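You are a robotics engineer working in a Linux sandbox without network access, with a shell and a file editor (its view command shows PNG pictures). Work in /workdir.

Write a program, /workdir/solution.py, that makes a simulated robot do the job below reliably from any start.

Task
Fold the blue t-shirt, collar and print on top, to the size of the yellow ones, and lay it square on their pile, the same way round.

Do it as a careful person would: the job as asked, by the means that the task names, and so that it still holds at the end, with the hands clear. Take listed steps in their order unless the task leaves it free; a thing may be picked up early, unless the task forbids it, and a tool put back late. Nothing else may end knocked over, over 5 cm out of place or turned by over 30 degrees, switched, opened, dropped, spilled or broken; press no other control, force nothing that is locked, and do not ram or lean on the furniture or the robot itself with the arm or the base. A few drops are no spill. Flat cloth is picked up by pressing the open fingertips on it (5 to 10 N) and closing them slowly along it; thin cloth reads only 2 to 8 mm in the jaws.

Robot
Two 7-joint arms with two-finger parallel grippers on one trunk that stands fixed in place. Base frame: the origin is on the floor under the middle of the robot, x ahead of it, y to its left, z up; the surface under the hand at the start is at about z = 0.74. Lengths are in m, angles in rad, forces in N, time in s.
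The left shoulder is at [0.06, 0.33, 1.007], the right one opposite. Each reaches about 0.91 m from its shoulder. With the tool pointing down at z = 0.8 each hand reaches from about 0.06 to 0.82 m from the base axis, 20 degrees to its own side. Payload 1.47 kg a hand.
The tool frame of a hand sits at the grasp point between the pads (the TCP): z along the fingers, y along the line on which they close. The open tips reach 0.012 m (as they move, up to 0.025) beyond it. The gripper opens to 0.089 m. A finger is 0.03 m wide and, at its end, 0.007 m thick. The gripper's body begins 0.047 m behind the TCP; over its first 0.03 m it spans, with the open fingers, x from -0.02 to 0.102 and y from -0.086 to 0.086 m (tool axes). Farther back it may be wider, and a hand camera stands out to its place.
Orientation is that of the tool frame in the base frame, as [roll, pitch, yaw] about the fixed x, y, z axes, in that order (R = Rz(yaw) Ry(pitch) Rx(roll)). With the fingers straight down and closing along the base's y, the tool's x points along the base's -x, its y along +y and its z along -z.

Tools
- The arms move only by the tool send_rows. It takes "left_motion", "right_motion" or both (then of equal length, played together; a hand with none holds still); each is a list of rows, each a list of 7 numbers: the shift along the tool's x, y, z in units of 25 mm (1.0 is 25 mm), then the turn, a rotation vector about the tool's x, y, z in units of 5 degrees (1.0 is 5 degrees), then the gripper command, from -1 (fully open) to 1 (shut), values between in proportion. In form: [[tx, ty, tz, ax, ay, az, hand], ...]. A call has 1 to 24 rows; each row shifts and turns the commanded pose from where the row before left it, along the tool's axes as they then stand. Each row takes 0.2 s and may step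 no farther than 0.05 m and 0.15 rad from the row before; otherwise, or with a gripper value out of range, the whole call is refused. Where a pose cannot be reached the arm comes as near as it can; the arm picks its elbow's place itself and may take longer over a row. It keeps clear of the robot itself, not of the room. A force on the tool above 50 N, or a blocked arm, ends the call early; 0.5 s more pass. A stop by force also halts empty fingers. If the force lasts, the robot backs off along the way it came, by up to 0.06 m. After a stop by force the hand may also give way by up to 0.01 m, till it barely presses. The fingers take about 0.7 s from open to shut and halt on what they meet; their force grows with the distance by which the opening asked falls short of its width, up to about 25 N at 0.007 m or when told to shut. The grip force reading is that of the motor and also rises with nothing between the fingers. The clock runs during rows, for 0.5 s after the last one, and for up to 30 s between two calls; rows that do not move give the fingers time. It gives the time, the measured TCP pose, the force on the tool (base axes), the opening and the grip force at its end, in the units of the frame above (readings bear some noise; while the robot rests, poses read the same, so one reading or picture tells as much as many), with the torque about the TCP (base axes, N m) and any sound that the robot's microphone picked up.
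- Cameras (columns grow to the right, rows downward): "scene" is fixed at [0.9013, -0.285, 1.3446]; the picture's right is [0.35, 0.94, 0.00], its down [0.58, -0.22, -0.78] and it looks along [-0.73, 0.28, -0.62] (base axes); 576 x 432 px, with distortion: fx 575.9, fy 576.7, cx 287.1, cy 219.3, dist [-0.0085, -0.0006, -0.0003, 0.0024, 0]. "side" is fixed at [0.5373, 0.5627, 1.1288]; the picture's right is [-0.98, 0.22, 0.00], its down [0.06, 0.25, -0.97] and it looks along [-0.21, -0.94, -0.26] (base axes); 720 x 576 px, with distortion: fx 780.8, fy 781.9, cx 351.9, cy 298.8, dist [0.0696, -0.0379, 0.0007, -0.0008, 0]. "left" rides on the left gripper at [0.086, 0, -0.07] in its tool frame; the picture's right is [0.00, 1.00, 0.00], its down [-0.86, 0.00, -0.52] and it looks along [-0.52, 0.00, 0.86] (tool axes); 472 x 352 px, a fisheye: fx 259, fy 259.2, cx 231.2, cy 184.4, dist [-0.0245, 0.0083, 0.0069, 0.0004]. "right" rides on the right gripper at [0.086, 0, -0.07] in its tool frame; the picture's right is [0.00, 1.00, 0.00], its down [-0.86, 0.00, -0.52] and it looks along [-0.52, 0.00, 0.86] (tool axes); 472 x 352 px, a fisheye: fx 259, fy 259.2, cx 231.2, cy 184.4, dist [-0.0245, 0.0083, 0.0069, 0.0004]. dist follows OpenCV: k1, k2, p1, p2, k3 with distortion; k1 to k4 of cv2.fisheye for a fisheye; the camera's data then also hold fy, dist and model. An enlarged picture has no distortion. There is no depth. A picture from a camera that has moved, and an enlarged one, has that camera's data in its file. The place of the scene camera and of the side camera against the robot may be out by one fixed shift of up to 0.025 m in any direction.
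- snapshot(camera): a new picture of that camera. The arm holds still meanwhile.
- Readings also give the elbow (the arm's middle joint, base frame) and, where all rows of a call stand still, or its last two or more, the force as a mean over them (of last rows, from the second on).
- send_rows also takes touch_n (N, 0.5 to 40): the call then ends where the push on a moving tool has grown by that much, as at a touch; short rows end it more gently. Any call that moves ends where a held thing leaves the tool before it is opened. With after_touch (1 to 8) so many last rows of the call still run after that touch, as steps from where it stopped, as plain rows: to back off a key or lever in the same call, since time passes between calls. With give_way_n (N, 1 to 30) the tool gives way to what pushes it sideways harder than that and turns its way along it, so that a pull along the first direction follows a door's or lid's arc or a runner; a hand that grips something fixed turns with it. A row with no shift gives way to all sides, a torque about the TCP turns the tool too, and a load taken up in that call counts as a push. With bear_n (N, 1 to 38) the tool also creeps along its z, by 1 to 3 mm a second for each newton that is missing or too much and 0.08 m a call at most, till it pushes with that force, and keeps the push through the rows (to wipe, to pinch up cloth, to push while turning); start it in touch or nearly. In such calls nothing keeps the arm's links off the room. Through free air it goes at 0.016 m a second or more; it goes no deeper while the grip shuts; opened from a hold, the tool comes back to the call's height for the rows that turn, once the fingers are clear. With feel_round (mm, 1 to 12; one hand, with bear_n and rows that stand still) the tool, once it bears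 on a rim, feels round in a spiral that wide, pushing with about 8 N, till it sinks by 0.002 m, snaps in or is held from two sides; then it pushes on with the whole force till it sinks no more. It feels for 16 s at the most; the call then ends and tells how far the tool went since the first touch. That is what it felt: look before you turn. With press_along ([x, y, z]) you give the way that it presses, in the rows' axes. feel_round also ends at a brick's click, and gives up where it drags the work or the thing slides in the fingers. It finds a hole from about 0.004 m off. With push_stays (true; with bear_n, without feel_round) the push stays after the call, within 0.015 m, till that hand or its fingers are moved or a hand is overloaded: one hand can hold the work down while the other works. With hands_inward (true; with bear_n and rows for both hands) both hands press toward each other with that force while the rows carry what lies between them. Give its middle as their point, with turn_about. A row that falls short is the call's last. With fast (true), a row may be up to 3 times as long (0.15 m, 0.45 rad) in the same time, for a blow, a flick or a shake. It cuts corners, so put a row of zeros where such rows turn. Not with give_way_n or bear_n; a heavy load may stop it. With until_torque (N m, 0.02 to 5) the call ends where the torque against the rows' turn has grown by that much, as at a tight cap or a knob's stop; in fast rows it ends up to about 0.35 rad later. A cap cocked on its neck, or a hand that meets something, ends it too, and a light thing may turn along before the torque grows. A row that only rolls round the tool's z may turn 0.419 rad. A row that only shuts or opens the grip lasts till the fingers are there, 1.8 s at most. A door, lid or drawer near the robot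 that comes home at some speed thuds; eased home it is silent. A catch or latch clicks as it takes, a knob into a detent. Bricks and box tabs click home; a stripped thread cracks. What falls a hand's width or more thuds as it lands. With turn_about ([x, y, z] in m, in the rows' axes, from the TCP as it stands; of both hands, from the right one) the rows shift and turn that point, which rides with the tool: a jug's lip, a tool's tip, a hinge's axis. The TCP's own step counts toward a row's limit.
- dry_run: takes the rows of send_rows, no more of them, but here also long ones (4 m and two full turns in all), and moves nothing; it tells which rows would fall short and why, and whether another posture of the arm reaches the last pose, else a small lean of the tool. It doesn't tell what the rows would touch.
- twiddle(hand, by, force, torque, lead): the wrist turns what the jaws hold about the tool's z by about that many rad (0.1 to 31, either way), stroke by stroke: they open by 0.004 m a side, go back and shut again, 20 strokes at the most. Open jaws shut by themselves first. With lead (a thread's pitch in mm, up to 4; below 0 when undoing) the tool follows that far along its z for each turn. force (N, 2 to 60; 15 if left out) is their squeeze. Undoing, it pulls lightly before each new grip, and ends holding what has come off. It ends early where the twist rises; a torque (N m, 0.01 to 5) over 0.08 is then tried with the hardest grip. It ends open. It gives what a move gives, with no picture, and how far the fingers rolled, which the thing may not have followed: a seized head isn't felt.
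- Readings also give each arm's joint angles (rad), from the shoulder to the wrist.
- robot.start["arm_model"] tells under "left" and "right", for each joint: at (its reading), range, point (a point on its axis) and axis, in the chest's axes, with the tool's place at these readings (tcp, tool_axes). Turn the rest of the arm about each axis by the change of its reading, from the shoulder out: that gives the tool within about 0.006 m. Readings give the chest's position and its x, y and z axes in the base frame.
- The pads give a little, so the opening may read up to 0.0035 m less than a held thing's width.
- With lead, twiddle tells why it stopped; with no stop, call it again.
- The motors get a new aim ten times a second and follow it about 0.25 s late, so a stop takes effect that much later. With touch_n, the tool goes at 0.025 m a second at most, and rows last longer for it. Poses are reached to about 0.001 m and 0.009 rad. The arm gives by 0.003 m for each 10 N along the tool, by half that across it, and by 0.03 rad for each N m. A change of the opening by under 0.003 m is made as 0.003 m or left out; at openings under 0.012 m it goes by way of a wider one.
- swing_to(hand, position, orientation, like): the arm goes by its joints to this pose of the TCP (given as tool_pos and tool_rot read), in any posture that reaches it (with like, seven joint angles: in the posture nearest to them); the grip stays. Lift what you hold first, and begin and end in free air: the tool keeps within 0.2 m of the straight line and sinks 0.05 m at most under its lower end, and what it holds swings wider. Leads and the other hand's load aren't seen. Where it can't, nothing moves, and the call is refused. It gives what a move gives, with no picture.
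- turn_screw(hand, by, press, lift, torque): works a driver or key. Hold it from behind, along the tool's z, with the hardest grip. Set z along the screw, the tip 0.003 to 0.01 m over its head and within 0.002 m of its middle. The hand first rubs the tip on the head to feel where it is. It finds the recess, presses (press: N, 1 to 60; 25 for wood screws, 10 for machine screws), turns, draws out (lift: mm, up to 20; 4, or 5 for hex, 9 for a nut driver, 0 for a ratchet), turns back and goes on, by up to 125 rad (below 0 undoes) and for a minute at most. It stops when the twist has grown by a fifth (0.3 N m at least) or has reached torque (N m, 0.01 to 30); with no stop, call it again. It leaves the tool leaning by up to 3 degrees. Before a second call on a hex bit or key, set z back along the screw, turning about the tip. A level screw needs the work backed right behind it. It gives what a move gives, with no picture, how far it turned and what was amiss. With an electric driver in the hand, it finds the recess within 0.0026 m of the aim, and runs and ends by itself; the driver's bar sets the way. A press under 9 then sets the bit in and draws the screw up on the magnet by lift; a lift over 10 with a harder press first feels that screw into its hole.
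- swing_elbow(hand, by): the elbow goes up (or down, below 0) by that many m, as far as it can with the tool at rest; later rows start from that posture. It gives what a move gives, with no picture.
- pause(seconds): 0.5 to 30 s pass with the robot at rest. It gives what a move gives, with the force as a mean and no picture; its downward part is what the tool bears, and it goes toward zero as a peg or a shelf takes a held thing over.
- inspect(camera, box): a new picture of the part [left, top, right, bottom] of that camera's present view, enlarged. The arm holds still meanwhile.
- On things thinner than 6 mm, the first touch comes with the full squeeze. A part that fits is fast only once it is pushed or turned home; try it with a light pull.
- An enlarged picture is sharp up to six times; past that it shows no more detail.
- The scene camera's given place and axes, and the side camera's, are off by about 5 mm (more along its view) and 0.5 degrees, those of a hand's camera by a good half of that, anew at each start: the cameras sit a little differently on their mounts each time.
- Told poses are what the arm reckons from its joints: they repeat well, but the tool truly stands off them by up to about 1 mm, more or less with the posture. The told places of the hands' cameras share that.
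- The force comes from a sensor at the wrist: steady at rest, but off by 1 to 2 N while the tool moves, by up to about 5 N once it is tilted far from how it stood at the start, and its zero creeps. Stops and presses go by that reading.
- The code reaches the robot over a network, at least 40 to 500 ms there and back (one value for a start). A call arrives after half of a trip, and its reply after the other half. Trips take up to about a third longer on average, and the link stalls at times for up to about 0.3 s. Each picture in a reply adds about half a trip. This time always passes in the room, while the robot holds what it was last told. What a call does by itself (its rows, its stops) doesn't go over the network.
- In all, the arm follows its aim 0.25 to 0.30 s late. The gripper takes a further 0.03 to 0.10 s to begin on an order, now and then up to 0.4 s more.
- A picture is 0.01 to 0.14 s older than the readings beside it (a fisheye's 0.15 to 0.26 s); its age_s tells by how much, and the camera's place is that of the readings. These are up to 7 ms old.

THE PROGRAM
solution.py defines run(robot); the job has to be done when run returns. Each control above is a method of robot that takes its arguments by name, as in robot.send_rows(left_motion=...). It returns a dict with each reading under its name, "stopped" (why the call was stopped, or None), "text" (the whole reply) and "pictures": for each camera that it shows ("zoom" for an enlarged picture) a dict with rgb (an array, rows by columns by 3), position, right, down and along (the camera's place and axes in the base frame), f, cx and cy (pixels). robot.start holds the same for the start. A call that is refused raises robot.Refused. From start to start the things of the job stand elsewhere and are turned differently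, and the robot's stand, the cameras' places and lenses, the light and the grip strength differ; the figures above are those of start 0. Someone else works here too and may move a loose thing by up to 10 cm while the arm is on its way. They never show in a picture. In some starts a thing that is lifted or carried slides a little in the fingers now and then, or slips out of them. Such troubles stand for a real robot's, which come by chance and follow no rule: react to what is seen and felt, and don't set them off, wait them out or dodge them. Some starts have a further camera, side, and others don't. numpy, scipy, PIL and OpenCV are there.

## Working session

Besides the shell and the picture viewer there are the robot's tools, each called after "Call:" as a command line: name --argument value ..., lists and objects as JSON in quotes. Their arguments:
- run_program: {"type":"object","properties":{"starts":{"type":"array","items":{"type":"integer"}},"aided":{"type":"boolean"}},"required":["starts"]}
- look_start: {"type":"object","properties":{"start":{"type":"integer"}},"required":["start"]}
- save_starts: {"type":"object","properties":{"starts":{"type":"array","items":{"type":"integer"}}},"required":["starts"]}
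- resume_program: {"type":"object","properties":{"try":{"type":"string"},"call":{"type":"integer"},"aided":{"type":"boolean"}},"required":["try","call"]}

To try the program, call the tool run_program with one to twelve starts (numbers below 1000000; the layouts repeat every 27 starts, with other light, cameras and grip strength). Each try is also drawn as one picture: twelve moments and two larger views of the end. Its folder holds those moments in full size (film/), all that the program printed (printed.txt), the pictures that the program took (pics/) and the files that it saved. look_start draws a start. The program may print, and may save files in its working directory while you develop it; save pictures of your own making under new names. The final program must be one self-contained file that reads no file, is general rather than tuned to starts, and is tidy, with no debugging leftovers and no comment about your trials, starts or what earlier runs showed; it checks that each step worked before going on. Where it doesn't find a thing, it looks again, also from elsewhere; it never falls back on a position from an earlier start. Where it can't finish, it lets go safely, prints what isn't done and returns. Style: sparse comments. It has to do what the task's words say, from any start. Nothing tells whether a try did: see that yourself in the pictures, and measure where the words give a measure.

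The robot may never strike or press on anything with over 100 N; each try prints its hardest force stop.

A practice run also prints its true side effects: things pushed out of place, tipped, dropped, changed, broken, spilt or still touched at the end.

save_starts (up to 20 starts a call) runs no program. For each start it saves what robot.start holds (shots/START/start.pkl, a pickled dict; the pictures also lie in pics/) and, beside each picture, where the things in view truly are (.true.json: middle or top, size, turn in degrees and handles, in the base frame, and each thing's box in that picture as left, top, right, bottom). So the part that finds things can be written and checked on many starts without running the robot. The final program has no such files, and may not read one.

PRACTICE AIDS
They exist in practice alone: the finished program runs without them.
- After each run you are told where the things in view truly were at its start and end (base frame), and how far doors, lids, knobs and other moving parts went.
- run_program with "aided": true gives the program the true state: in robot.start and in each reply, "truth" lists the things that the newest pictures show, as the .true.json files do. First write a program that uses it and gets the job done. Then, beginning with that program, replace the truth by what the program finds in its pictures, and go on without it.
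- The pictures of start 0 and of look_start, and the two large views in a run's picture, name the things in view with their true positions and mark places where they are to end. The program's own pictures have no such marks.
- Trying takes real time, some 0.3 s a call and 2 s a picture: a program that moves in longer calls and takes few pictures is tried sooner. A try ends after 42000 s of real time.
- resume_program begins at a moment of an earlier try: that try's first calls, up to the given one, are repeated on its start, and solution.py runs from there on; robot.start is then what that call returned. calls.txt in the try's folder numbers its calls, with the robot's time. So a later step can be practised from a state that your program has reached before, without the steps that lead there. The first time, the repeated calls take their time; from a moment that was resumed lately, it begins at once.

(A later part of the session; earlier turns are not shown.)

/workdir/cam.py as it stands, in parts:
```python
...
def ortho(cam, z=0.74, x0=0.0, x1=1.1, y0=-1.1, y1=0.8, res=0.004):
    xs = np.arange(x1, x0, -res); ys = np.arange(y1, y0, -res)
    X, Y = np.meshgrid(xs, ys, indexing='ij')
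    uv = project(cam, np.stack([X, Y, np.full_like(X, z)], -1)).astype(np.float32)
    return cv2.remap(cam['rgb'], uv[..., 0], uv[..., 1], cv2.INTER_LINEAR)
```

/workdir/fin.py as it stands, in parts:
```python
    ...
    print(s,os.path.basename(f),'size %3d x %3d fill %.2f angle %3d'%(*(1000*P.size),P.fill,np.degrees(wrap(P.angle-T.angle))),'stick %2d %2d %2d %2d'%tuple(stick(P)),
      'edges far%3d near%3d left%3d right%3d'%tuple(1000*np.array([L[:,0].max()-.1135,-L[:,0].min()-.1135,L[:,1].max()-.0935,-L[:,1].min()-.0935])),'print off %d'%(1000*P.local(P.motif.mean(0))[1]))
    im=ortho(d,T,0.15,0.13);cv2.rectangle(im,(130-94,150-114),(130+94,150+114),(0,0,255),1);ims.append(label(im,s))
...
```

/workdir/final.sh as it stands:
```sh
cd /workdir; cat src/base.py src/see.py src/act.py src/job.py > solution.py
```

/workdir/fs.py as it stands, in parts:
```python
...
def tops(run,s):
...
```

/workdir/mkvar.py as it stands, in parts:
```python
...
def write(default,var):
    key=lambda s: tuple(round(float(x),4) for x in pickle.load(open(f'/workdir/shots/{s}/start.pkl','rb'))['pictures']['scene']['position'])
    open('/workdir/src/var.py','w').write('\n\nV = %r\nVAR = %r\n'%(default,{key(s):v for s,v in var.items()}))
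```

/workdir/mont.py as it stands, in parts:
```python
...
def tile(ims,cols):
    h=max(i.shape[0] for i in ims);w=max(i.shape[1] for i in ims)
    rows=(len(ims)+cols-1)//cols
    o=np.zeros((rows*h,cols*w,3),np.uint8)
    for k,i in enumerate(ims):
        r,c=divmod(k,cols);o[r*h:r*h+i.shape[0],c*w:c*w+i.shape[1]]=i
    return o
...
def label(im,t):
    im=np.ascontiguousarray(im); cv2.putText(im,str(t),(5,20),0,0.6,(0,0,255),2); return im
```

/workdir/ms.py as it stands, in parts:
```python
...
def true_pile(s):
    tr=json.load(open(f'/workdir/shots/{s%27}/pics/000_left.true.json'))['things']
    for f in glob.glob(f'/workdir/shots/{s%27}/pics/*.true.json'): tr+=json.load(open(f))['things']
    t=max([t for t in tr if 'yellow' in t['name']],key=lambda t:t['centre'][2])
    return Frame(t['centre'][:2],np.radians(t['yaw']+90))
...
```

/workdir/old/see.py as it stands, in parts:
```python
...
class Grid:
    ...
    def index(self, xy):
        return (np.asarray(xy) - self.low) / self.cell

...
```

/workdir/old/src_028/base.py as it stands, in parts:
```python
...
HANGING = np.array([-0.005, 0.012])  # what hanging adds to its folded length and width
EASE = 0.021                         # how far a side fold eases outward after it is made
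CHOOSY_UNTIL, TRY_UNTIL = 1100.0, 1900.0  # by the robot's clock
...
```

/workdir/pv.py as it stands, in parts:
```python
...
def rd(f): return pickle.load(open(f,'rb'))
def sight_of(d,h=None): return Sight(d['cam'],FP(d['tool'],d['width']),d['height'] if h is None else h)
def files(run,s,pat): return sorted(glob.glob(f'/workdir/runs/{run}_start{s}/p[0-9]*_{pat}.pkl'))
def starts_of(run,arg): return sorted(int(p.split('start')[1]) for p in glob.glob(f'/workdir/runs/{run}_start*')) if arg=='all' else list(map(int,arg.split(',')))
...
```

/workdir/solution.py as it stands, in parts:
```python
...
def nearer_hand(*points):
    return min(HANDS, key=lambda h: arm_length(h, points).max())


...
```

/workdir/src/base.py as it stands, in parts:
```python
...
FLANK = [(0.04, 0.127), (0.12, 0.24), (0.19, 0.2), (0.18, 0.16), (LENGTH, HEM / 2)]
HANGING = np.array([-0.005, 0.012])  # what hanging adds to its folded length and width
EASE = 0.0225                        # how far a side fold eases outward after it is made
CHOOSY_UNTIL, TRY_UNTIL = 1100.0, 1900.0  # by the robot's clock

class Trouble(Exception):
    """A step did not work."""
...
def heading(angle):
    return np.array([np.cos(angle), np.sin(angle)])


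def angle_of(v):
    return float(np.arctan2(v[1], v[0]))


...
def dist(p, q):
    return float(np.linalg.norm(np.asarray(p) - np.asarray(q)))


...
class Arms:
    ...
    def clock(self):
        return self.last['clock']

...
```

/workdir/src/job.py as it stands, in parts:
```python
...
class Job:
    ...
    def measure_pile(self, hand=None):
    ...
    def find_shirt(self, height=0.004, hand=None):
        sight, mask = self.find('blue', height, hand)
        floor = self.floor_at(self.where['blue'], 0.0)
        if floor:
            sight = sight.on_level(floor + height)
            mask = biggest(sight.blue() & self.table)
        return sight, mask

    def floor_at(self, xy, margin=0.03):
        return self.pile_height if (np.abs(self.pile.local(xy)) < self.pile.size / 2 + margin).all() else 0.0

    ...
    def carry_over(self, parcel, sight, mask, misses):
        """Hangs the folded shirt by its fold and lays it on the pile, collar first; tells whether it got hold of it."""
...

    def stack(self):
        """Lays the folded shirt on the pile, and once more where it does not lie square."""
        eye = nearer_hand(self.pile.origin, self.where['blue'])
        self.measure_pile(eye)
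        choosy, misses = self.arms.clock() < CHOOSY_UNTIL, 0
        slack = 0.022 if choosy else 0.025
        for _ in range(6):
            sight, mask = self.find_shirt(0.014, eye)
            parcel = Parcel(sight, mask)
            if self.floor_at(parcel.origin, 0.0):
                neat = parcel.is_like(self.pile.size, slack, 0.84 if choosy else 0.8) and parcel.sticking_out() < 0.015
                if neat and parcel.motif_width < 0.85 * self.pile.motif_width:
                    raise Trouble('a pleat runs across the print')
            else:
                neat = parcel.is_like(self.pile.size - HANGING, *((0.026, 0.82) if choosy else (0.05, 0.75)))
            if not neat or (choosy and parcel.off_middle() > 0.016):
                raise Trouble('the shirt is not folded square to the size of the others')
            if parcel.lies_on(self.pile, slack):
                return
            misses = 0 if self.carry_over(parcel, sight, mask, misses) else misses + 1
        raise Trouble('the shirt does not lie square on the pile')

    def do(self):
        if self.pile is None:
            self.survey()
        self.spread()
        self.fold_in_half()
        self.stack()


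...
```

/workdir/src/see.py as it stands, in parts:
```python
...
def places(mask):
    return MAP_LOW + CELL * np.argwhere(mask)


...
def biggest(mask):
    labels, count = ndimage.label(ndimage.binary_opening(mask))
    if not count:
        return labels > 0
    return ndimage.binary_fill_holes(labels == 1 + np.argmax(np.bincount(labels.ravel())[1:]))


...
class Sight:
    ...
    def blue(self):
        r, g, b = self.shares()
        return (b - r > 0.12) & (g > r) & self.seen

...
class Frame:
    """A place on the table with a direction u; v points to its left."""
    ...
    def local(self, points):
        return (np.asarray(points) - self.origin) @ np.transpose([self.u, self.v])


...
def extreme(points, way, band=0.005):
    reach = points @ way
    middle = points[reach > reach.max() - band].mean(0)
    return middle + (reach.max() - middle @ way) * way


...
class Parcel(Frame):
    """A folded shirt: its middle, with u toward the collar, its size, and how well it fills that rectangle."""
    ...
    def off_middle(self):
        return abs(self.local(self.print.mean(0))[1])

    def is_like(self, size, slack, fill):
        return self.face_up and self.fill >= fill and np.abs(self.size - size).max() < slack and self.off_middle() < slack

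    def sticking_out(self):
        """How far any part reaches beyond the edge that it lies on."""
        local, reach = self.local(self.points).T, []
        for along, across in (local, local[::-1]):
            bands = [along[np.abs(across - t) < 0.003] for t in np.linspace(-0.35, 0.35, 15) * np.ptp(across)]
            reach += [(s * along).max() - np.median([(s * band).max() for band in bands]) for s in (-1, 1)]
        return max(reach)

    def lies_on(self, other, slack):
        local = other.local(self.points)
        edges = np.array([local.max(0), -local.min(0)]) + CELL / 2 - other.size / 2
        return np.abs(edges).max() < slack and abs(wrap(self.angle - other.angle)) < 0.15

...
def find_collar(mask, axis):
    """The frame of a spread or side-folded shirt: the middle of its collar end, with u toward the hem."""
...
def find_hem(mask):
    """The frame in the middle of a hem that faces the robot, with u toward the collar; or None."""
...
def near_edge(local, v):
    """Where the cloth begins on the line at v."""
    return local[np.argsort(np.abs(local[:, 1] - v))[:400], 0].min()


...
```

View /workdir/v/b.png

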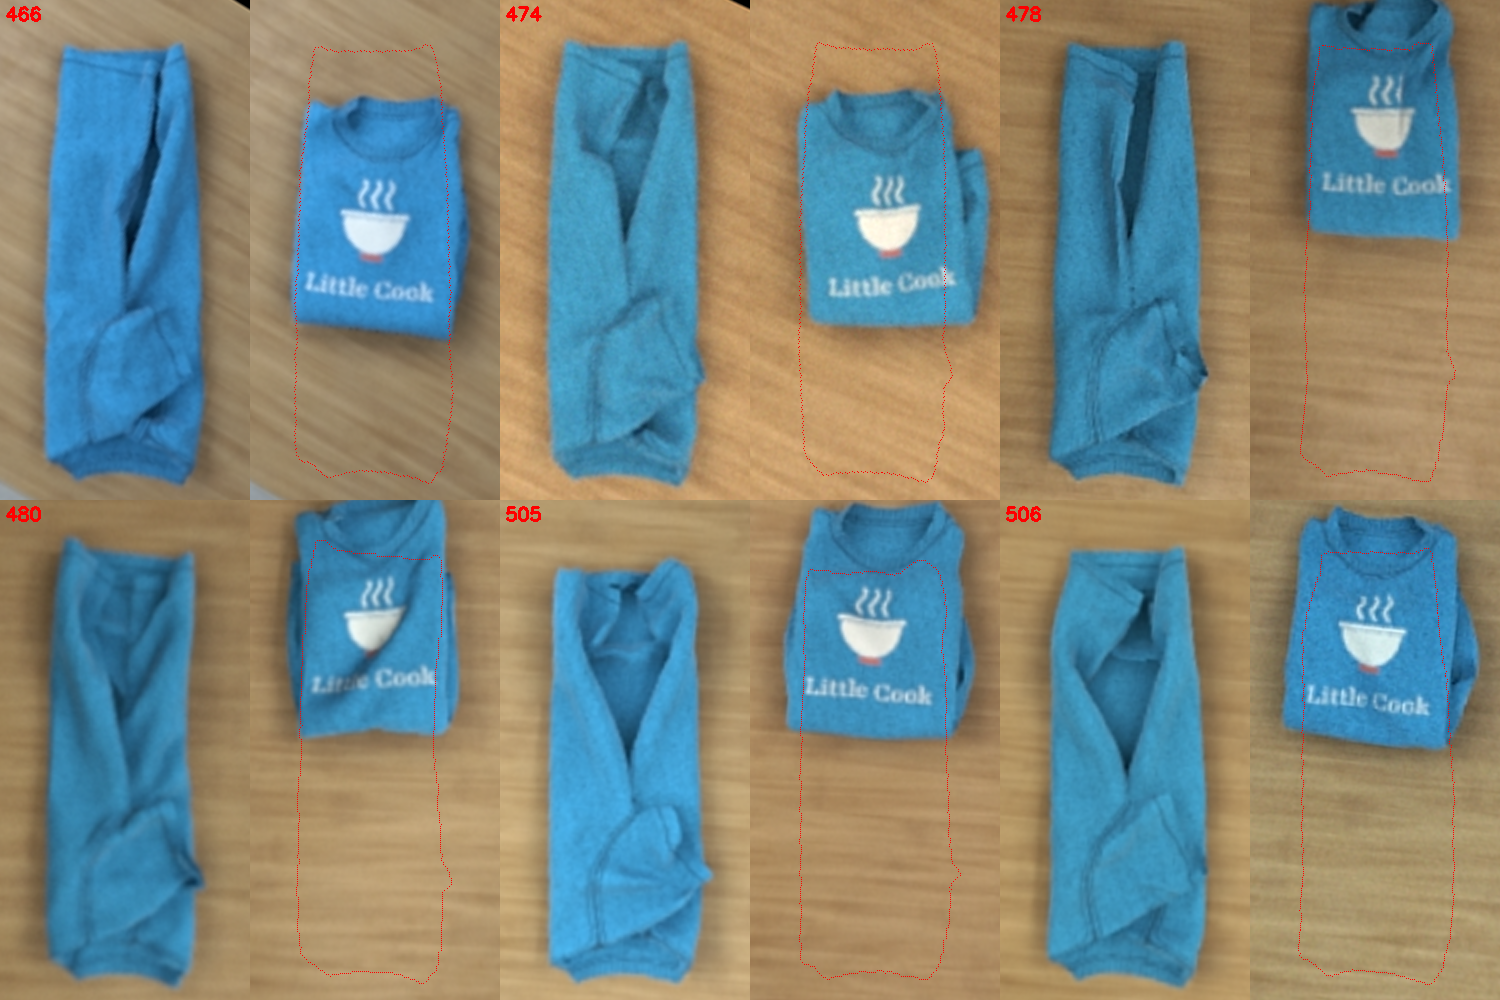

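```bash
cd /workdir && cat > t41.py <<'E'
# bulge of a side beyond the line from the fold's corner to the shoulder
from fs import *
from ms import true_pile
def bulge(P):
    u,v=P.local(P.points).T;out=[]
    ends=np.array([-0.38,0.33])*P.size[0]
    for s in (-1,1):
        edge=[(s*v[np.abs(u-t)<0.004]).max() for t in ends]
        out.append((s*v-np.interp(u,ends,edge)).max())
    return max(out)
R=[]
for run in '023,025,026,027,030,035,039,040,041,043,044,045'.split(','):
  for s in starts_of(run,'all'):
    before=None
    for f in files(run,s,'stack_blue'):
        d=rd(f);S=sight_of(d);P=Parcel(S,biggest(S.blue()))
        if d['height']>0.03: R.append((bulge(P),before,P,d,'%s %s'%(run,s)))
        before=bulge(P)
for s in starts_of('046','all'):
    T=rd(f'/tmp/tops_046_{s}.pkl');before=None
    for f,d,c in T:
        laid=dist(c,true_pile(s).origin)<0.05;d=dict(d,height=0.055 if laid else 0.014);S=sight_of(d);P=Parcel(S,biggest(S.blue()))
        if P.size[0]>0.27 or not P.face_up or P.fill<0.8: continue
        if laid: R.append((bulge(P),before,P,d,'046 %s'%s))
        before=bulge(P)
R.sort(key=lambda r:-r[0])
print(' '.join('%d(%d)'%(1000*r[0],1000*(r[1] or 0)) for r in R))
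cv2.imwrite('v/b.png',tile([label(ortho(d,P,0.14,0.125),'%s b%d s%d'%(n,1000*b,1000*P.sticking_out())) for b,_,P,d,n in R[:18]],6))
E
python3 t41.py
```

```text
27(21) 27(27) 25(17) 24(16) 23(15) 23(33) 23(19) 20(7) 19(22) 18(16) 18(12) 17(9) 17(26) 14(14) 13(17) 13(11) 13(10) 13(14) 13(19) 12(10) 12(12) 12(9) 11(14) 11(9) 11(14) 11(14) 11(15) 10(11) 10(9) 10(8) 10(10) 9(6) 9(7) 8(13) 8(12) 8(7) 8(6) 8(7) 8(10) 8(6) 8(13) 7(3) 7(9) 7(8) 7(11) 7(8) 7(11) 7(4) 7(7) 7(9) 7(6) 6(5) 6(9) 6(11) 6(6) 6(14) 6(6) 6(9) 6(11) 6(8) 6(10) 5(7) 5(4) 5(3) 5(3) 5(3) 5(6) 5(4) 5(4) 5(6) 5(3) 4(3) 4(4) 4(4) 4(11) 4(7) 4(9) 4(3) 4(5) 4(7) 4(7) 3(2) 3(2) 3(3) 1(2) 1(0)
```

View /workdir/v/b.png

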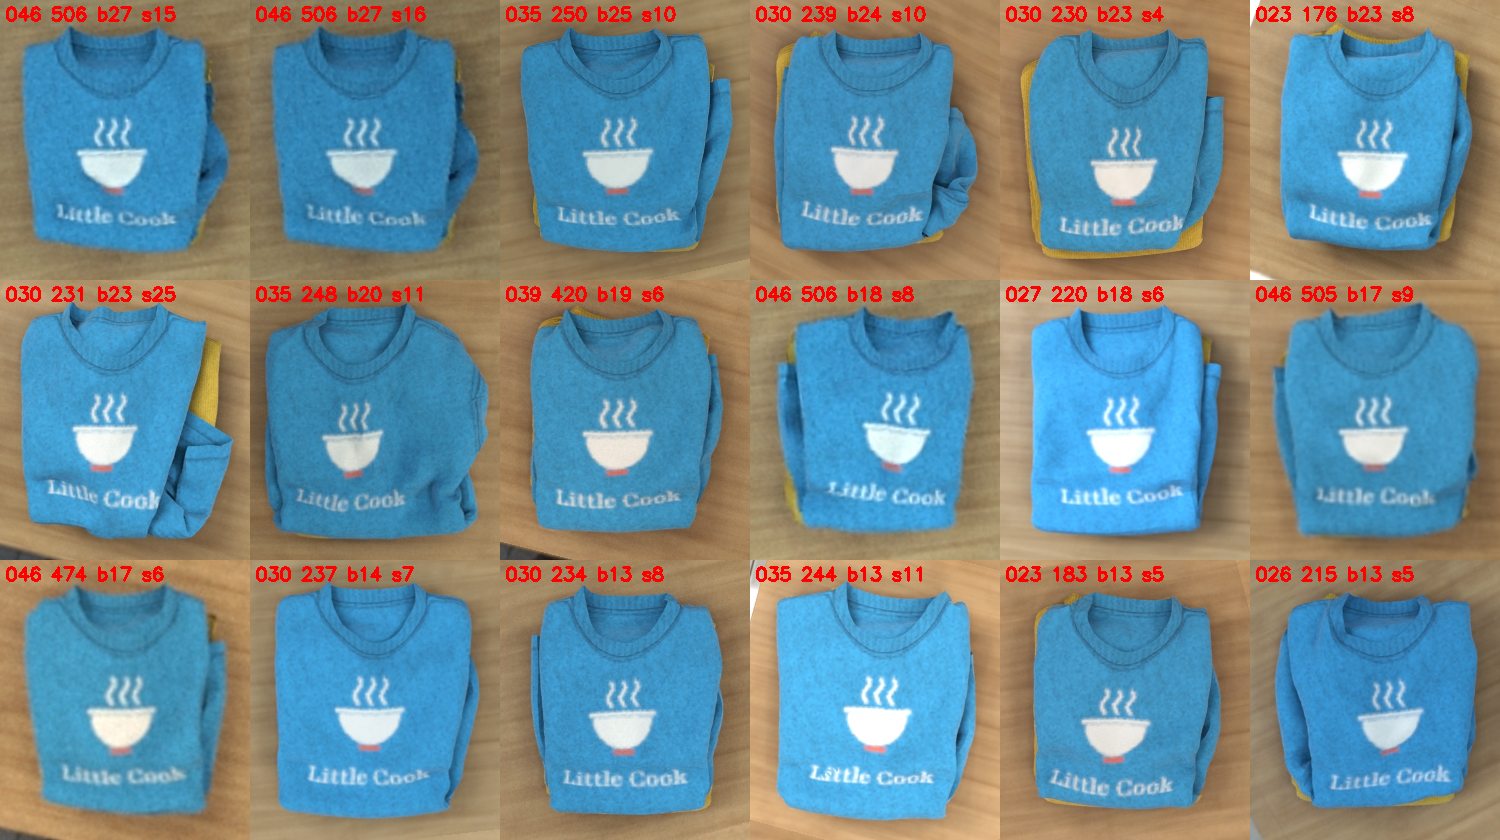

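```bash
cd /workdir; cat > t42.py <<'E'
# the parcel on the table against the strip that it came from
from fs import *
from ms import true_pile
def bul(P):
    u,v=P.local(P.points).T;ends=np.array([-0.38,0.33])*P.size[0]
    return [(s*v-np.interp(u,ends,[(s*v[np.abs(u-t)<0.004]).max() for t in ends])).max() for s in (-1,1)]
C=[]
for run in '023,025,026,027,030,039,040,041'.split(','):
  for s in starts_of(run,'all'):
    ps=files(run,s,'stack_blue');fs=[f for f in files(run,s,'fold_sides_blue') if ps and f<ps[0]]
    if len(ps)>1 and fs and rd(ps[1])['height']>0.03: C.append((run,s,rd(fs[-1]),rd(ps[0]),rd(ps[1])))
for s in starts_of('046','all'):
    T=rd(f'/tmp/tops_046_{s}.pkl');ms=[biggest(sight_of(d).blue()) for f,d,c in T]
    k=next(i for i in range(3,len(T)) if np.ptp(places(ms[i]),axis=0).max()<0.3)
    if dist(T[k+1][2],true_pile(s).origin)<0.05: C.append(('046',s,T[k-1][1],dict(T[k][1],height=0.014),dict(T[k+1][1],height=0.055)))
R=[]
for run,s,a,b,c in C:
    m=biggest(sight_of(a).blue());p=places(m);sh,_=find_collar(m,angle_of(extreme(p,heading(0.15),0.06)-extreme(p,-heading(0.15),0.03)))
    A=sh.local(p);S=sight_of(b);P=Parcel(S,biggest(S.blue()));B=sh.local(P.points);S=sight_of(c);Q=Parcel(S,biggest(S.blue()))
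    e=lambda L,u,sg:(sg*L[np.abs(L[:,0]-u)<0.005,1]).max()
    f=near_edge(B,0);skew=(near_edge(B,-0.05)-near_edge(B,0.05))/0.1
    R.append([f,skew,sh.local(P.motif.mean(0))[1]]+[e(A,u,-1) for u in (.05,.17,.3,.4)]+[e(A,u,1) for u in (.05,.17,.3,.4)]+[e(B,f+u,-1) for u in (.03,.09,.15,.19)]+[e(B,f+u,1) for u in (.03,.09,.15,.19)]+bul(Q)+[Q.local(Q.motif.mean(0))[1],Q.size[1]])
R=1000*np.array(R);names='fold skew motif Sr05 Sr17 Sr30 Sr40 Sl05 Sl17 Sl30 Sl40 Pr03 Pr09 Pr15 Pr19 Pl03 Pl09 Pl15 Pl19 bR bL off W'.split()
print(len(R));print('     ',*['%5s'%n for n in names])
for n,v in (('mean',R.mean(0)),('sd',R.std(0)),('cor',[100*np.corrcoef(c,R[:,19]-R[:,20])[0,1] for c in R.T]),('back',R[R[:,0]<215].mean(0)),('none',R[R[:,0]>=215].mean(0))): print('%5s'%n,*['%5.0f'%x for x in v])
for (run,s,*_),r in zip(C,R):
    if max(r[19:21])>12: print(run,s,*['%4.0f'%x for x in r])
print(np.sort(R[:,19]).round().astype(int),np.sort(R[:,20]).round().astype(int))
E
python3 t42.py
```

```text
60
       fold  skew motif  Sr05  Sr17  Sr30  Sr40  Sl05  Sl17  Sl30  Sl40  Pr03  Pr09  Pr15  Pr19  Pl03  Pl09  Pl15  Pl19    bR    bL   off     W
 mean   231   -36    -2    75    76    72    66    76    76    73    66    84    89    84    81    83    83    79    74     8     5    -0   189
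   sd    26    49     9     6     6     6     7     4     4     5     6     9     9     8     8     8     8     7     6     6     3     8    11
  cor   -36   -10    34   -18   -34     8   -19    -4    -5    15     5    -6    21   -12   -36     9    -0     7    22    86   -49    62     9
 back   168   -45    -7    77    74    74    62    77    76    73    64    92    99    91    85    73    72    70    69    12     3     5   195
 none   241   -34    -2    74    76    72    66    75    76    73    67    83    88    83    80    85    85    80    75     8     5    -1   189
023 176  238  -70   17   58   63   59   70   74   78   73   71   62   86   85   57  101   98   91   84   23    7    4  192
023 183  240  -52    8   74   74   67   70   81   76   65   70   84   91   80   84   89   88   85   79   14    4   11  186
026 203  231  -71  -19   78   86   84   72   82   78   80   71   96  101   97   94   93   90   81   70    4   12  -16  204
027 220  250   -6   -4   73   75   70   65   76   75   71   65   85   92   83   72   83   82   80   82   19    1    6  191
030 231  160   60   -1   83   62   88   46   72   74   75   63  100  112   75   83   77   80   81   75   23    4   22  211
030 234  243   10    7   71   74   70   63   64   71   67   62   84   95   78   69   81   87   75   74    9   14    4  192
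030 237  238  -26    7   81   80   83   87   77   79   86   87   82   89   88   75   95   96   97   83   14    2    7  204
030 239  238   22   11   60   51   79   44   76   82   90   80   83   88   64   71   96  100   91   72   24    9   12  202
039 420  163 -124    0   75   77   75   67   74   72   71   66   87  100   93   77   85   82   72   68   19    3   10  191
046 466  151 -115    2   74   75   72   66   80   80   76   66   82   92   85   82   82   79   73   71   13    3    2  184
046 474  158  -13  -13   70   71   71   64   72   76   72   65  102  108  107   74   65   69   74   75   17    4    4  201
046 505  244  -62    5   74   75   71   67   75   75   71   69   88   95   85   86   85   87   76   69   12   18    2  204
046 506  239 -129    4   76   79   72   61   75   72   73   60   86  101   84   79   91   86   77   75   28    4   13  207
[ 1  2  2  3  3  3  3  3  3  3  3  4  4  4  4  4  4  4  5  5  5  5  5  5
  5  5  6  6  6  6  7  7  7  7  7  7  8  8  8  8  8  8  9 10 10 11 11 11
 11 12 13 14 14 17 19 19 23 23 24 28] [ 0  0  1  1  1  1  1  1  2  2  2  2  2  2  2  2  2  3  3  3  3  3  3  3
  3  3  4  4  4  4  4  4  4  4  5  5  5  5  5  5  5  6  6  6  7  7  7  7
  7  7  8  8  8  9 10 11 12 12 14 18]
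```

```bash
cd /workdir && cat > fs4.py <<'E'
# fs4.py RUN start from: all top views from that picture on, in one fixed frame
from fs import *
run,s,k0=sys.argv[1],int(sys.argv[2]),int(sys.argv[3]);ims=[];last=None
fn=f'/tmp/tops_{run}_{s}.pkl'
if not os.path.exists(fn): pickle.dump(tops(run,s),open(fn,'wb'))
for f,d,c in rd(fn):
    k=int(os.path.basename(f).split('_')[0]);m=biggest(sight_of(d).blue())
    if k<k0 or (last is not None and (m&last).sum()>0.92*(m|last).sum()): continue
    last=m;ims.append(label(ortho(d,Frame(c,0),0.29,0.3,res=0.0023),'%d %d%s'%(s,k,' hem' if find_hem(m) else '')))
cv2.imwrite(sys.argv[4],tile(ims,6))
E
python3 fs4.py 046 478 132 v/b.png; python3 fs4.py 046 506 139 v/c.png
```

```text
(no output)
```

View /workdir/v/b.png

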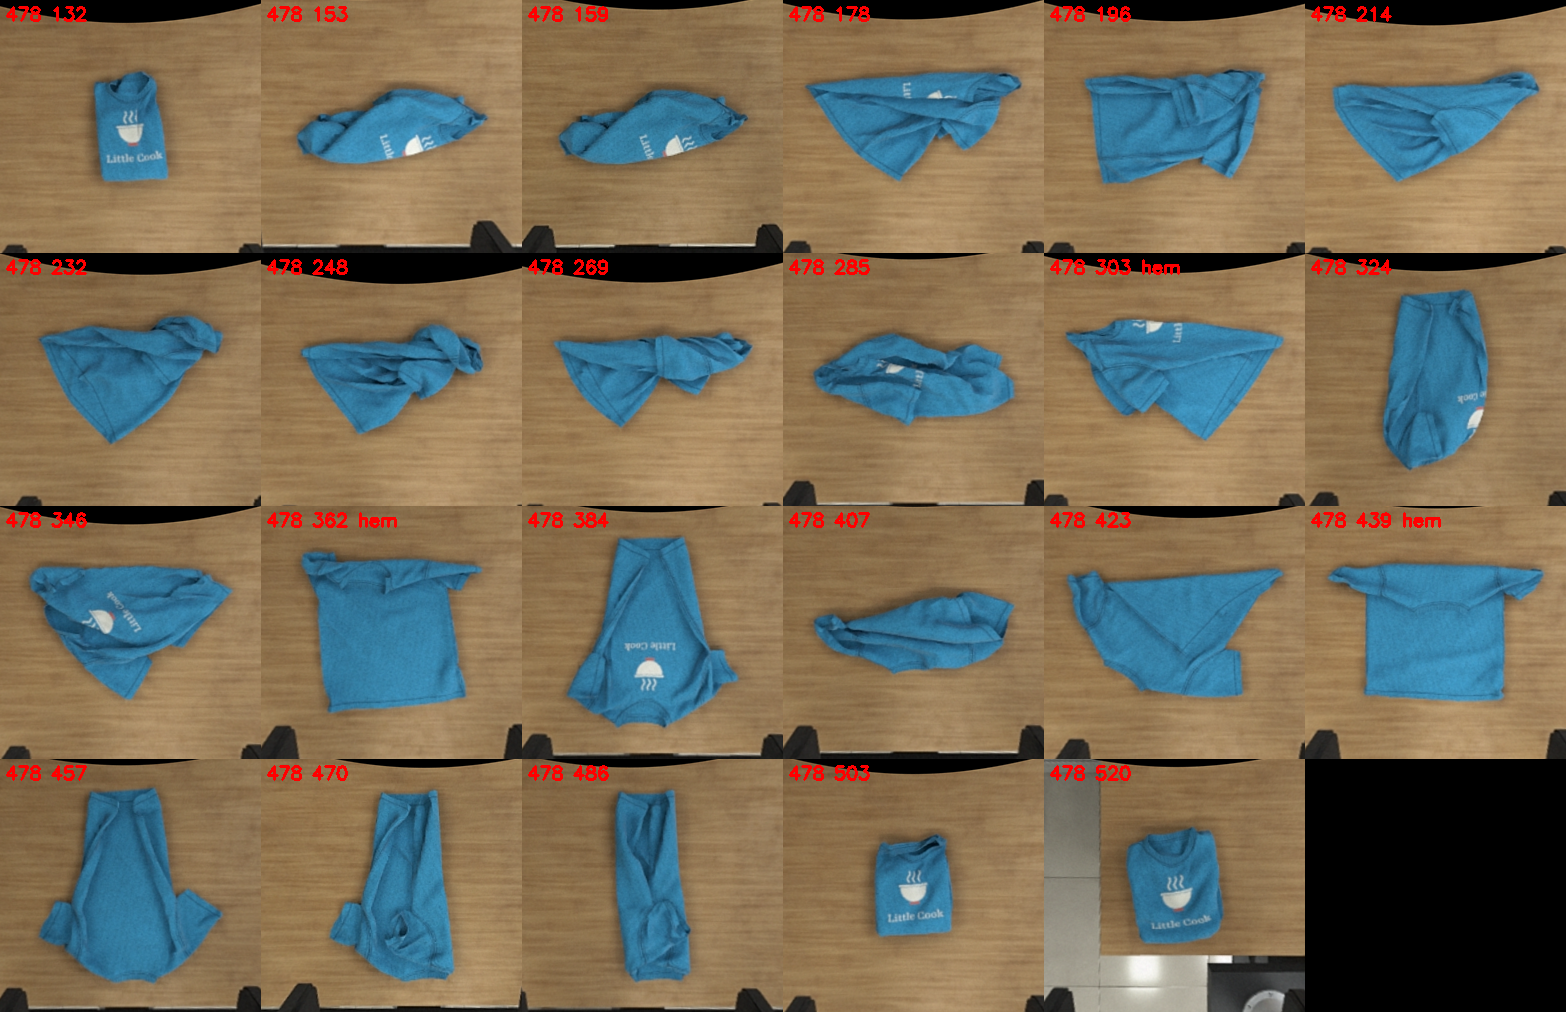

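View /workdir/v/c.png

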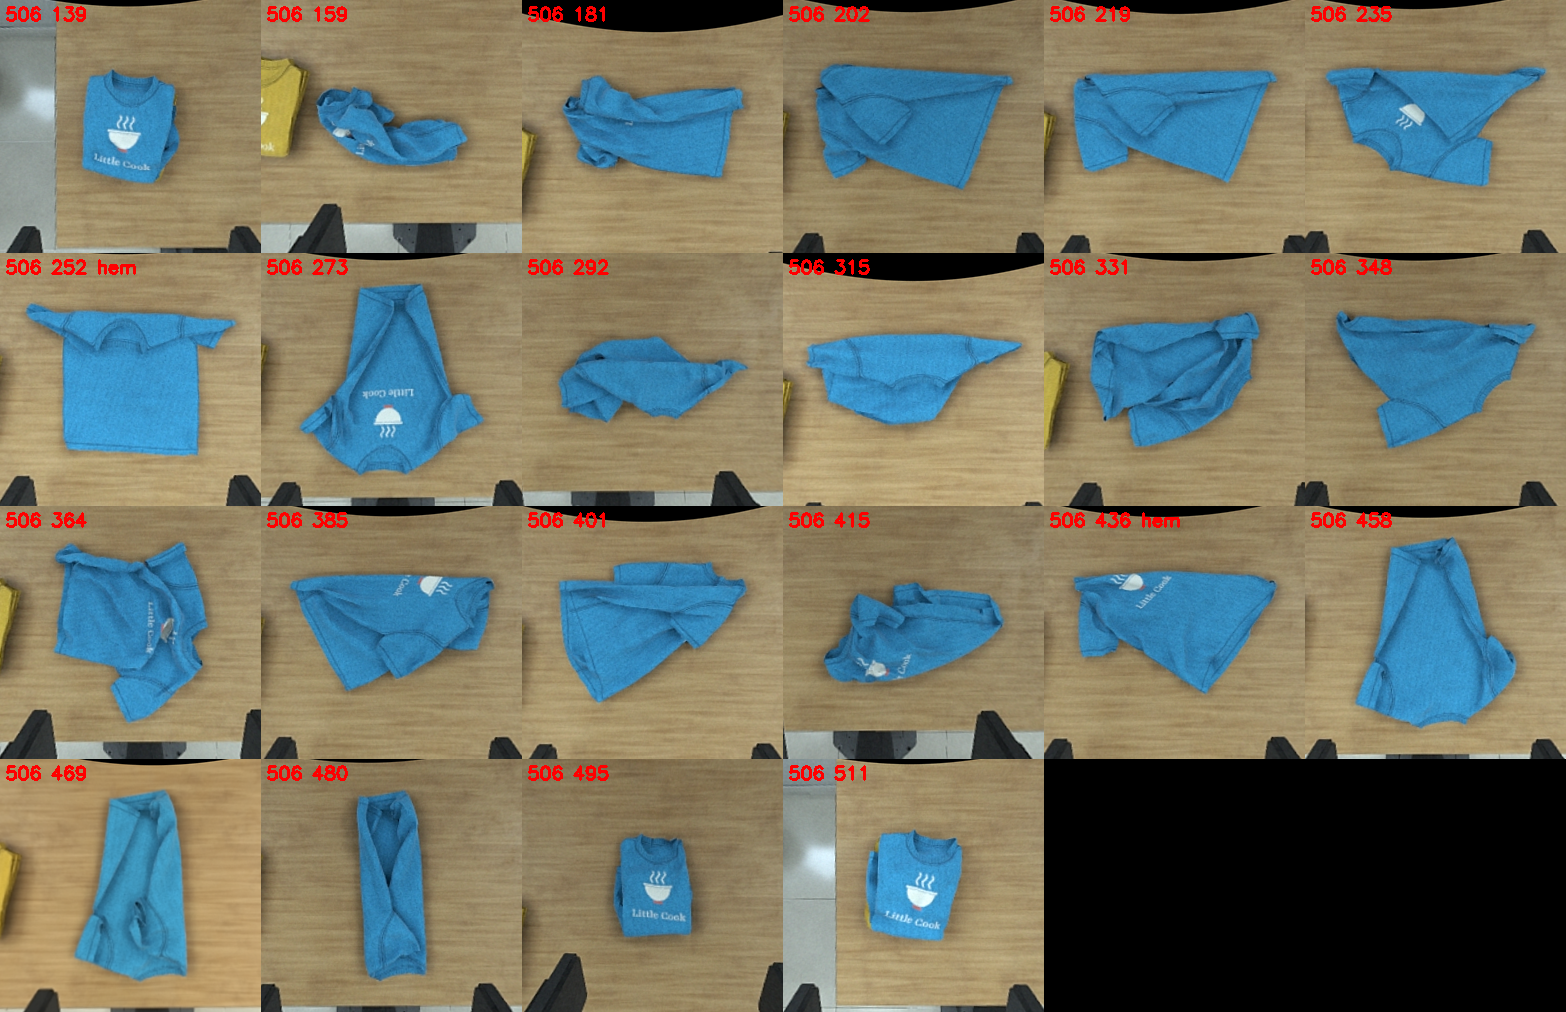

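```bash
cd /workdir && python3 - <<'E'
s=open('src/job.py').read()
old=s[s.index("    def stack(self):"):s.index("    def do(self):")]
new='''    def check_fold(self, parcel, slack, choosy):
        laid = self.floor_at(parcel.origin, 0.0) > 0
        if laid:
            fits = parcel.is_like(self.pile.size, slack, 0.84 if choosy else 0.8)
        else:
            fits = parcel.is_like(self.pile.size - HANGING, *((0.028, 0.82) if choosy else (0.05, 0.75)))
        if not fits or (choosy and parcel.off_middle() > 0.016):
            raise Trouble('the shirt is not folded square to the size of the others')
        if laid and (parcel.sticking_out() > 0.015 or (choosy and parcel.bulge() > 0.016)):
            raise Trouble('a part of the shirt sticks out')
        if laid and parcel.motif_width < 0.85 * self.pile.motif_width:
            raise Trouble('a pleat runs across the print')

    def stack(self):
        """Lays the folded shirt on the pile, and once more where it does not lie square."""
        eye = nearer_hand(self.pile.origin, self.where['blue'])
        self.measure_pile(eye)
        choosy, misses = self.arms.clock() < CHOOSY_UNTIL, 0
        slack = 0.022 if choosy else 0.025
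        for _ in range(6):
            sight, mask = self.find_shirt(0.014, eye)
            parcel = Parcel(sight, mask)
            self.check_fold(parcel, slack, choosy)
            if parcel.lies_on(self.pile, slack):
                return
            misses = 0 if self.carry_over(parcel, sight, mask, misses) else misses + 1
        raise Trouble('the shirt does not lie square on the pile')

'''
open('src/job.py','w').write(s.replace(old,new))
s=open('src/see.py').read()
s=s.replace('''    def lies_on(self, other, slack):
''','''    def bulge(self):
        """How far a side reaches beyond the line from the fold to the shoulder, as where the lower half shows."""
        (u, v), ends = self.local(self.points).T, np.array([-0.38, 0.33]) * self.size[0]
        return max((out - np.interp(u, ends, [out[np.abs(u - t) < 0.004].max() for t in ends])).max() for out in (-v, v))

    def lies_on(self, other, slack):
''')
open('src/see.py','w').write(s)
s=open('src/base.py').read()
s=s.replace("EASE = 0.0225                        #","EASE = 0.021                         #")
s=s.replace("HANGING = np.array([-0.005, 0.012])","HANGING = np.array([-0.005, 0.016])")
s=s.replace("CHOOSY_UNTIL, TRY_UNTIL = 1100.0, 1900.0","CHOOSY_UNTIL, TRY_UNTIL = 1500.0, 2800.0")
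open('src/base.py','w').write(s)
s=open('fin.py').read()
s=s.replace("'print off %d'%(1000*P.local(P.motif.mean(0))[1]))","'print off %d'%(1000*P.local(P.motif.mean(0))[1]),'bulge %d motif %d'%(1000*P.bulge(),1000*P.motif_width))")
open('fin.py','w').write(s)
E
sh final.sh; cat > t43.py <<'E'
# the new check on the saved views of run 046
from fs import *
from ms import true_pile
class J(Job):
    def __init__(s): pass
for s in starts_of('046','all'):
    j=J();j.pile=true_pile(s);j.pile.size=np.array([.227,.188]);j.pile.motif_width=0.066;j.pile_height=0.042;out=[]
    for f,d,c in rd(f'/tmp/tops_046_{s}.pkl'):
        laid=dist(c,j.pile.origin)<0.05;S=sight_of(dict(d,height=0.055 if laid else 0.014));P=Parcel(S,biggest(S.blue()))
        if P.size[0]>0.27 or not P.face_up or P.fill<0.8: continue
        try: j.check_fold(P,0.022,True);r='ok'
        except Trouble as t: r=str(t)[-22:]
        out.append('%s %s: %s'%(os.path.basename(f)[:3],'laid' if laid else 'table',r))
    print(s,*out,sep=' | ')
E
python3 t43.py; awk 'length>125' solution.py | wc -l; grep -n "V\[\|open(\|pickle" solution.py; cp solution.py old/final_047.py; rm -rf old/src_047; cp -r src old/src_047
```

```text
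459 | 117 table: ok | 132 laid: ok
460 | 120 table: ok | 138 laid: ok
466 | 121 table: ok | 136 laid: ok
467 | 122 table: ok | 140 laid: ok
470 | 115 table: ok | 132 laid: ok
474 | 114 table: ok | 132 laid: f the shirt sticks out
478 | 132 table: ok | 138 table: ok | 503 table: ok | 520 laid: ok
479 | 114 table: ok | 131 laid: ok
480 | 126 table: ok | 144 laid: ok
485 | 119 table: ok | 134 laid: ok
505 | 131 table: ok | 151 laid: f the shirt sticks out
506 | 121 table: ok | 139 laid: the size of the others | 144 laid: the size of the others | 495 table: ok | 511 laid: the size of the others
0
```

Call:
run_program --starts '[515,516,518,519,522,525,526,529,532,533,535,537]' --aided false

```text
start 515: the program ran to its end; ended at 294 s after 116 calls; force stops 0; side effects: none; picture: runs/047_start515/film.png
truly, at the start (base frame, m): blue t-shirt middle [0.501, 0.045, 0.772], its own corners (two of the hem, then the upper outer ends) [[0.422, 0.044, 0.741], [0.495, 0.049, 0.741], [0.546, -0.056, 0.741], [0.45, 0.125, 0.741]], the middle of its top edge [0.584, 0.019, 0.745], 21% lying open; folded yellow t-shirt middle [0.508, 0.323, 0.771], turned -104.0 degrees; folded yellow t-shirt middle [0.517, 0.323, 0.75], turned -106.0 degrees
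truly, at the end (base frame, m): blue t-shirt middle [0.494, 0.324, 0.798], its own corners (two of the hem, then the upper outer ends) [[0.555, 0.331, 0.784], [0.529, 0.312, 0.794], [0.553, 0.359, 0.812], [0.51, 0.318, 0.798]], the middle of its top edge [0.608, 0.294, 0.783], 26% lying open
The blue t-shirt lies folded on the pile.

start 516: the program ran to its end; ended at 282 s after 107 calls; force stops 0; side effects: none; picture: runs/047_start516/film.png
truly, at the start (base frame, m): blue t-shirt middle [0.47, -0.143, 0.772], its own corners (two of the hem, then the upper outer ends) [[0.392, -0.131, 0.741], [0.464, -0.138, 0.741], [0.497, -0.25, 0.741], [0.433, -0.056, 0.741]], the middle of its top edge [0.547, -0.184, 0.745], 21% lying open; folded yellow t-shirt middle [0.552, 0.112, 0.771], turned -88.0 degrees; folded yellow t-shirt middle [0.562, 0.117, 0.75], turned -91.0 degrees
truly, at the end (base frame, m): blue t-shirt middle [0.542, 0.113, 0.796], its own corners (two of the hem, then the upper outer ends) [[0.599, 0.108, 0.79], [0.607, 0.079, 0.788], [0.574, 0.181, 0.805], [0.567, 0.103, 0.791]], the middle of its top edge [0.662, 0.11, 0.783], 26% lying open
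The blue t-shirt lies folded on the pile.

start 518: the program ran to its end; ended at 281 s after 118 calls; force stops 0; side effects: none; picture: runs/047_start518/film.png
truly, at the start (base frame, m): blue t-shirt middle [0.529, -0.01, 0.772], its own corners (two of the hem, then the upper outer ends) [[0.45, -0.004, 0.741], [0.523, -0.006, 0.741], [0.564, -0.115, 0.741], [0.486, 0.074, 0.741]], the middle of its top edge [0.609, -0.044, 0.745], 20% lying open; folded yellow t-shirt middle [0.476, 0.31, 0.771], turned -88.0 degrees; folded yellow t-shirt middle [0.487, 0.315, 0.75], turned -90.0 degrees
truly, at the end (base frame, m): blue t-shirt middle [0.471, 0.311, 0.797], its own corners (two of the hem, then the upper outer ends) [[0.529, 0.298, 0.788], [0.53, 0.287, 0.789], [0.509, 0.381, 0.8], [0.495, 0.305, 0.8]], the middle of its top edge [0.586, 0.319, 0.783], 25% lying open
The blue t-shirt lies folded on the pile.

start 519: the program ran to its end; ended at 242 s after 111 calls; force stops 0; side effects: none; picture: runs/047_start519/film.png
truly, at the start (base frame, m): blue t-shirt middle [0.46, -0.067, 0.772], its own corners (two of the hem, then the upper outer ends) [[0.383, -0.049, 0.741], [0.455, -0.061, 0.741], [0.481, -0.175, 0.741], [0.429, 0.022, 0.741]], the middle of its top edge [0.535, -0.112, 0.745], 21% lying open; folded yellow t-shirt middle [0.427, 0.23, 0.771], turned -114.0 degrees; folded yellow t-shirt middle [0.437, 0.234, 0.75], turned -117.0 degrees
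truly, at the end (base frame, m): blue t-shirt middle [0.412, 0.242, 0.797], its own corners (two of the hem, then the upper outer ends) [[0.453, 0.23, 0.785], [0.434, 0.199, 0.787], [0.485, 0.272, 0.806], [0.44, 0.223, 0.794]], the middle of its top edge [0.528, 0.191, 0.783], 28% lying open
The blue t-shirt lies folded on the pile.

start 522: the program ran to its end; ended at 279 s after 117 calls; force stops 0; side effects: none; picture: runs/047_start522/film.png
truly, at the start (base frame, m): blue t-shirt middle [0.617, -0.005, 0.772], its own corners (two of the hem, then the upper outer ends) [[0.541, 0.018, 0.741], [0.612, 0.0, 0.741], [0.629, -0.115, 0.741], [0.593, 0.086, 0.741]], the middle of its top edge [0.688, -0.056, 0.745], 20% lying open; folded yellow t-shirt middle [0.639, 0.275, 0.771], turned -107.0 degrees; folded yellow t-shirt middle [0.648, 0.276, 0.75], turned -110.0 degrees
truly, at the end (base frame, m): blue t-shirt middle [0.63, 0.29, 0.797], its own corners (two of the hem, then the upper outer ends) [[0.683, 0.274, 0.788], [0.672, 0.238, 0.794], [0.694, 0.335, 0.803], [0.679, 0.303, 0.795]], the middle of its top edge [0.747, 0.261, 0.783], 27% lying open
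The blue t-shirt lies folded on the pile.

start 525: the program ran to its end; ended at 248 s after 109 calls; force stops 0; side effects: none; picture: runs/047_start525/film.png
truly, at the start (base frame, m): blue t-shirt middle [0.527, -0.113, 0.772], its own corners (two of the hem, then the upper outer ends) [[0.45, -0.094, 0.741], [0.521, -0.107, 0.741], [0.545, -0.222, 0.741], [0.497, -0.023, 0.741]], the middle of its top edge [0.6, -0.159, 0.745], 21% lying open; folded yellow t-shirt middle [0.453, 0.194, 0.771], turned -111.0 degrees; folded yellow t-shirt middle [0.463, 0.197, 0.75], turned -113.0 degrees
truly, at the end (base frame, m): blue t-shirt middle [0.448, 0.197, 0.796], its own corners (two of the hem, then the upper outer ends) [[0.507, 0.191, 0.793], [0.485, 0.153, 0.788], [0.504, 0.226, 0.811], [0.491, 0.191, 0.786]], the middle of its top edge [0.557, 0.131, 0.781], 29% lying open
The blue t-shirt lies folded on the pile.

start 526: the program ran to its end; ended at 238 s after 108 calls; force stops 0; side effects: none; picture: runs/047_start526/film.png
truly, at the start (base frame, m): blue t-shirt middle [0.573, -0.076, 0.772], its own corners (two of the hem, then the upper outer ends) [[0.496, -0.096, 0.741], [0.566, -0.074, 0.741], [0.641, -0.163, 0.741], [0.504, -0.012, 0.741]], the middle of its top edge [0.66, -0.081, 0.745], 20% lying open; folded yellow t-shirt middle [0.509, 0.165, 0.771], turned -88.0 degrees; folded yellow t-shirt middle [0.519, 0.17, 0.75], turned -90.0 degrees
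truly, at the end (base frame, m): blue t-shirt middle [0.498, 0.167, 0.795], its own corners (two of the hem, then the upper outer ends) [[0.56, 0.197, 0.787], [0.541, 0.161, 0.787], [0.544, 0.216, 0.807], [0.522, 0.168, 0.794]], the middle of its top edge [0.623, 0.156, 0.783], 28% lying open
The blue t-shirt lies folded on the pile.

start 529: the program ran to its end; ended at 258 s after 109 calls; force stops 0; side effects: none; picture: runs/047_start529/film.png
truly, at the start (base frame, m): blue t-shirt middle [0.556, -0.053, 0.772], its own corners (two of the hem, then the upper outer ends) [[0.485, -0.089, 0.741], [0.548, -0.052, 0.741], [0.641, -0.123, 0.741], [0.474, -0.005, 0.741]], the middle of its top edge [0.642, -0.04, 0.745], 21% lying open; folded yellow t-shirt middle [0.568, 0.178, 0.771], turned -80.0 degrees; folded yellow t-shirt middle [0.579, 0.19, 0.75], turned -82.0 degrees
truly, at the end (base frame, m): blue t-shirt middle [0.555, 0.175, 0.798], its own corners (two of the hem, then the upper outer ends) [[0.613, 0.191, 0.787], [0.617, 0.166, 0.791], [0.586, 0.236, 0.809], [0.57, 0.196, 0.804]], the middle of its top edge [0.664, 0.195, 0.783], 26% lying open
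The blue t-shirt lies folded on the pile.

start 532: the program ran to its end; ended at 299 s after 122 calls; force stops 0; side effects: none; picture: runs/047_start532/film.png
truly, at the start (base frame, m): blue t-shirt middle [0.42, 0.319, 0.772], its own corners (two of the hem, then the upper outer ends) [[0.342, 0.303, 0.741], [0.413, 0.321, 0.741], [0.482, 0.228, 0.741], [0.355, 0.387, 0.741]], the middle of its top edge [0.506, 0.307, 0.745], 20% lying open; folded yellow t-shirt middle [0.36, 0.548, 0.771], turned -81.0 degrees; folded yellow t-shirt middle [0.371, 0.559, 0.75], turned -84.0 degrees
truly, at the end (base frame, m): blue t-shirt middle [0.345, 0.546, 0.796], its own corners (two of the hem, then the upper outer ends) [[0.378, 0.556, 0.791], [0.39, 0.517, 0.788], [0.394, 0.608, 0.804], [0.394, 0.536, 0.794]], the middle of its top edge [0.473, 0.569, 0.784], 29% lying open; folded yellow t-shirt middle [0.36, 0.548, 0.771], turned -81.0 degrees; folded yellow t-shirt middle [0.371, 0.559, 0.75], turned -84.0 degrees
The blue t-shirt lies folded on the pile.

start 533: the program ran to its end; ended at 272 s after 106 calls; force stops 0; side effects: none; picture: runs/047_start533/film.png
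truly, at the start (base frame, m): blue t-shirt middle [0.644, 0.163, 0.772], its own corners (two of the hem, then the upper outer ends) [[0.566, 0.177, 0.741], [0.638, 0.168, 0.741], [0.669, 0.055, 0.741], [0.609, 0.25, 0.741]], the middle of its top edge [0.72, 0.121, 0.745], 21% lying open; folded yellow t-shirt middle [0.631, 0.395, 0.771], turned -100.0 degrees; folded yellow t-shirt middle [0.641, 0.392, 0.75], turned -102.0 degrees
truly, at the end (base frame, m): blue t-shirt middle [0.62, 0.398, 0.798], its own corners (two of the hem, then the upper outer ends) [[0.687, 0.426, 0.786], [0.658, 0.363, 0.785], [0.689, 0.419, 0.802], [0.65, 0.354, 0.799]], the middle of its top edge [0.743, 0.387, 0.783], 27% lying open
The blue t-shirt lies folded on the pile.

start 535: the program ran to its end; ended at 259 s after 111 calls; force stops 0; side effects: none; picture: runs/047_start535/film.png
truly, at the start (base frame, m): blue t-shirt middle [0.437, 0.064, 0.772], its own corners (two of the hem, then the upper outer ends) [[0.359, 0.048, 0.741], [0.429, 0.066, 0.741], [0.5, -0.026, 0.741], [0.371, 0.132, 0.741]], the middle of its top edge [0.523, 0.054, 0.745], 21% lying open; folded yellow t-shirt middle [0.548, 0.327, 0.771], turned -86.0 degrees; folded yellow t-shirt middle [0.559, 0.333, 0.75], turned -89.0 degrees
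truly, at the end (base frame, m): blue t-shirt middle [0.54, 0.325, 0.796], its own corners (two of the hem, then the upper outer ends) [[0.591, 0.323, 0.787], [0.59, 0.307, 0.787], [0.61, 0.374, 0.798], [0.551, 0.339, 0.793]], the middle of its top edge [0.657, 0.328, 0.783], 28% lying open
The blue t-shirt lies folded on the pile.

start 537: the program ran to its end; ended at 261 s after 111 calls; force stops 0; side effects: none; picture: runs/047_start537/film.png
truly, at the start (base frame, m): blue t-shirt middle [0.631, -0.028, 0.772], its own corners (two of the hem, then the upper outer ends) [[0.552, -0.02, 0.741], [0.625, -0.023, 0.741], [0.665, -0.133, 0.741], [0.589, 0.056, 0.741]], the middle of its top edge [0.711, -0.063, 0.745], 20% lying open; folded yellow t-shirt middle [0.467, 0.254, 0.771], turned -88.0 degrees; folded yellow t-shirt middle [0.477, 0.259, 0.75], turned -90.0 degrees
truly, at the end (base frame, m): blue t-shirt middle [0.457, 0.254, 0.797], its own corners (two of the hem, then the upper outer ends) [[0.507, 0.27, 0.785], [0.485, 0.241, 0.787], [0.508, 0.307, 0.804], [0.487, 0.264, 0.792]], the middle of its top edge [0.58, 0.253, 0.783], 27% lying open
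The blue t-shirt lies folded on the pile.
```

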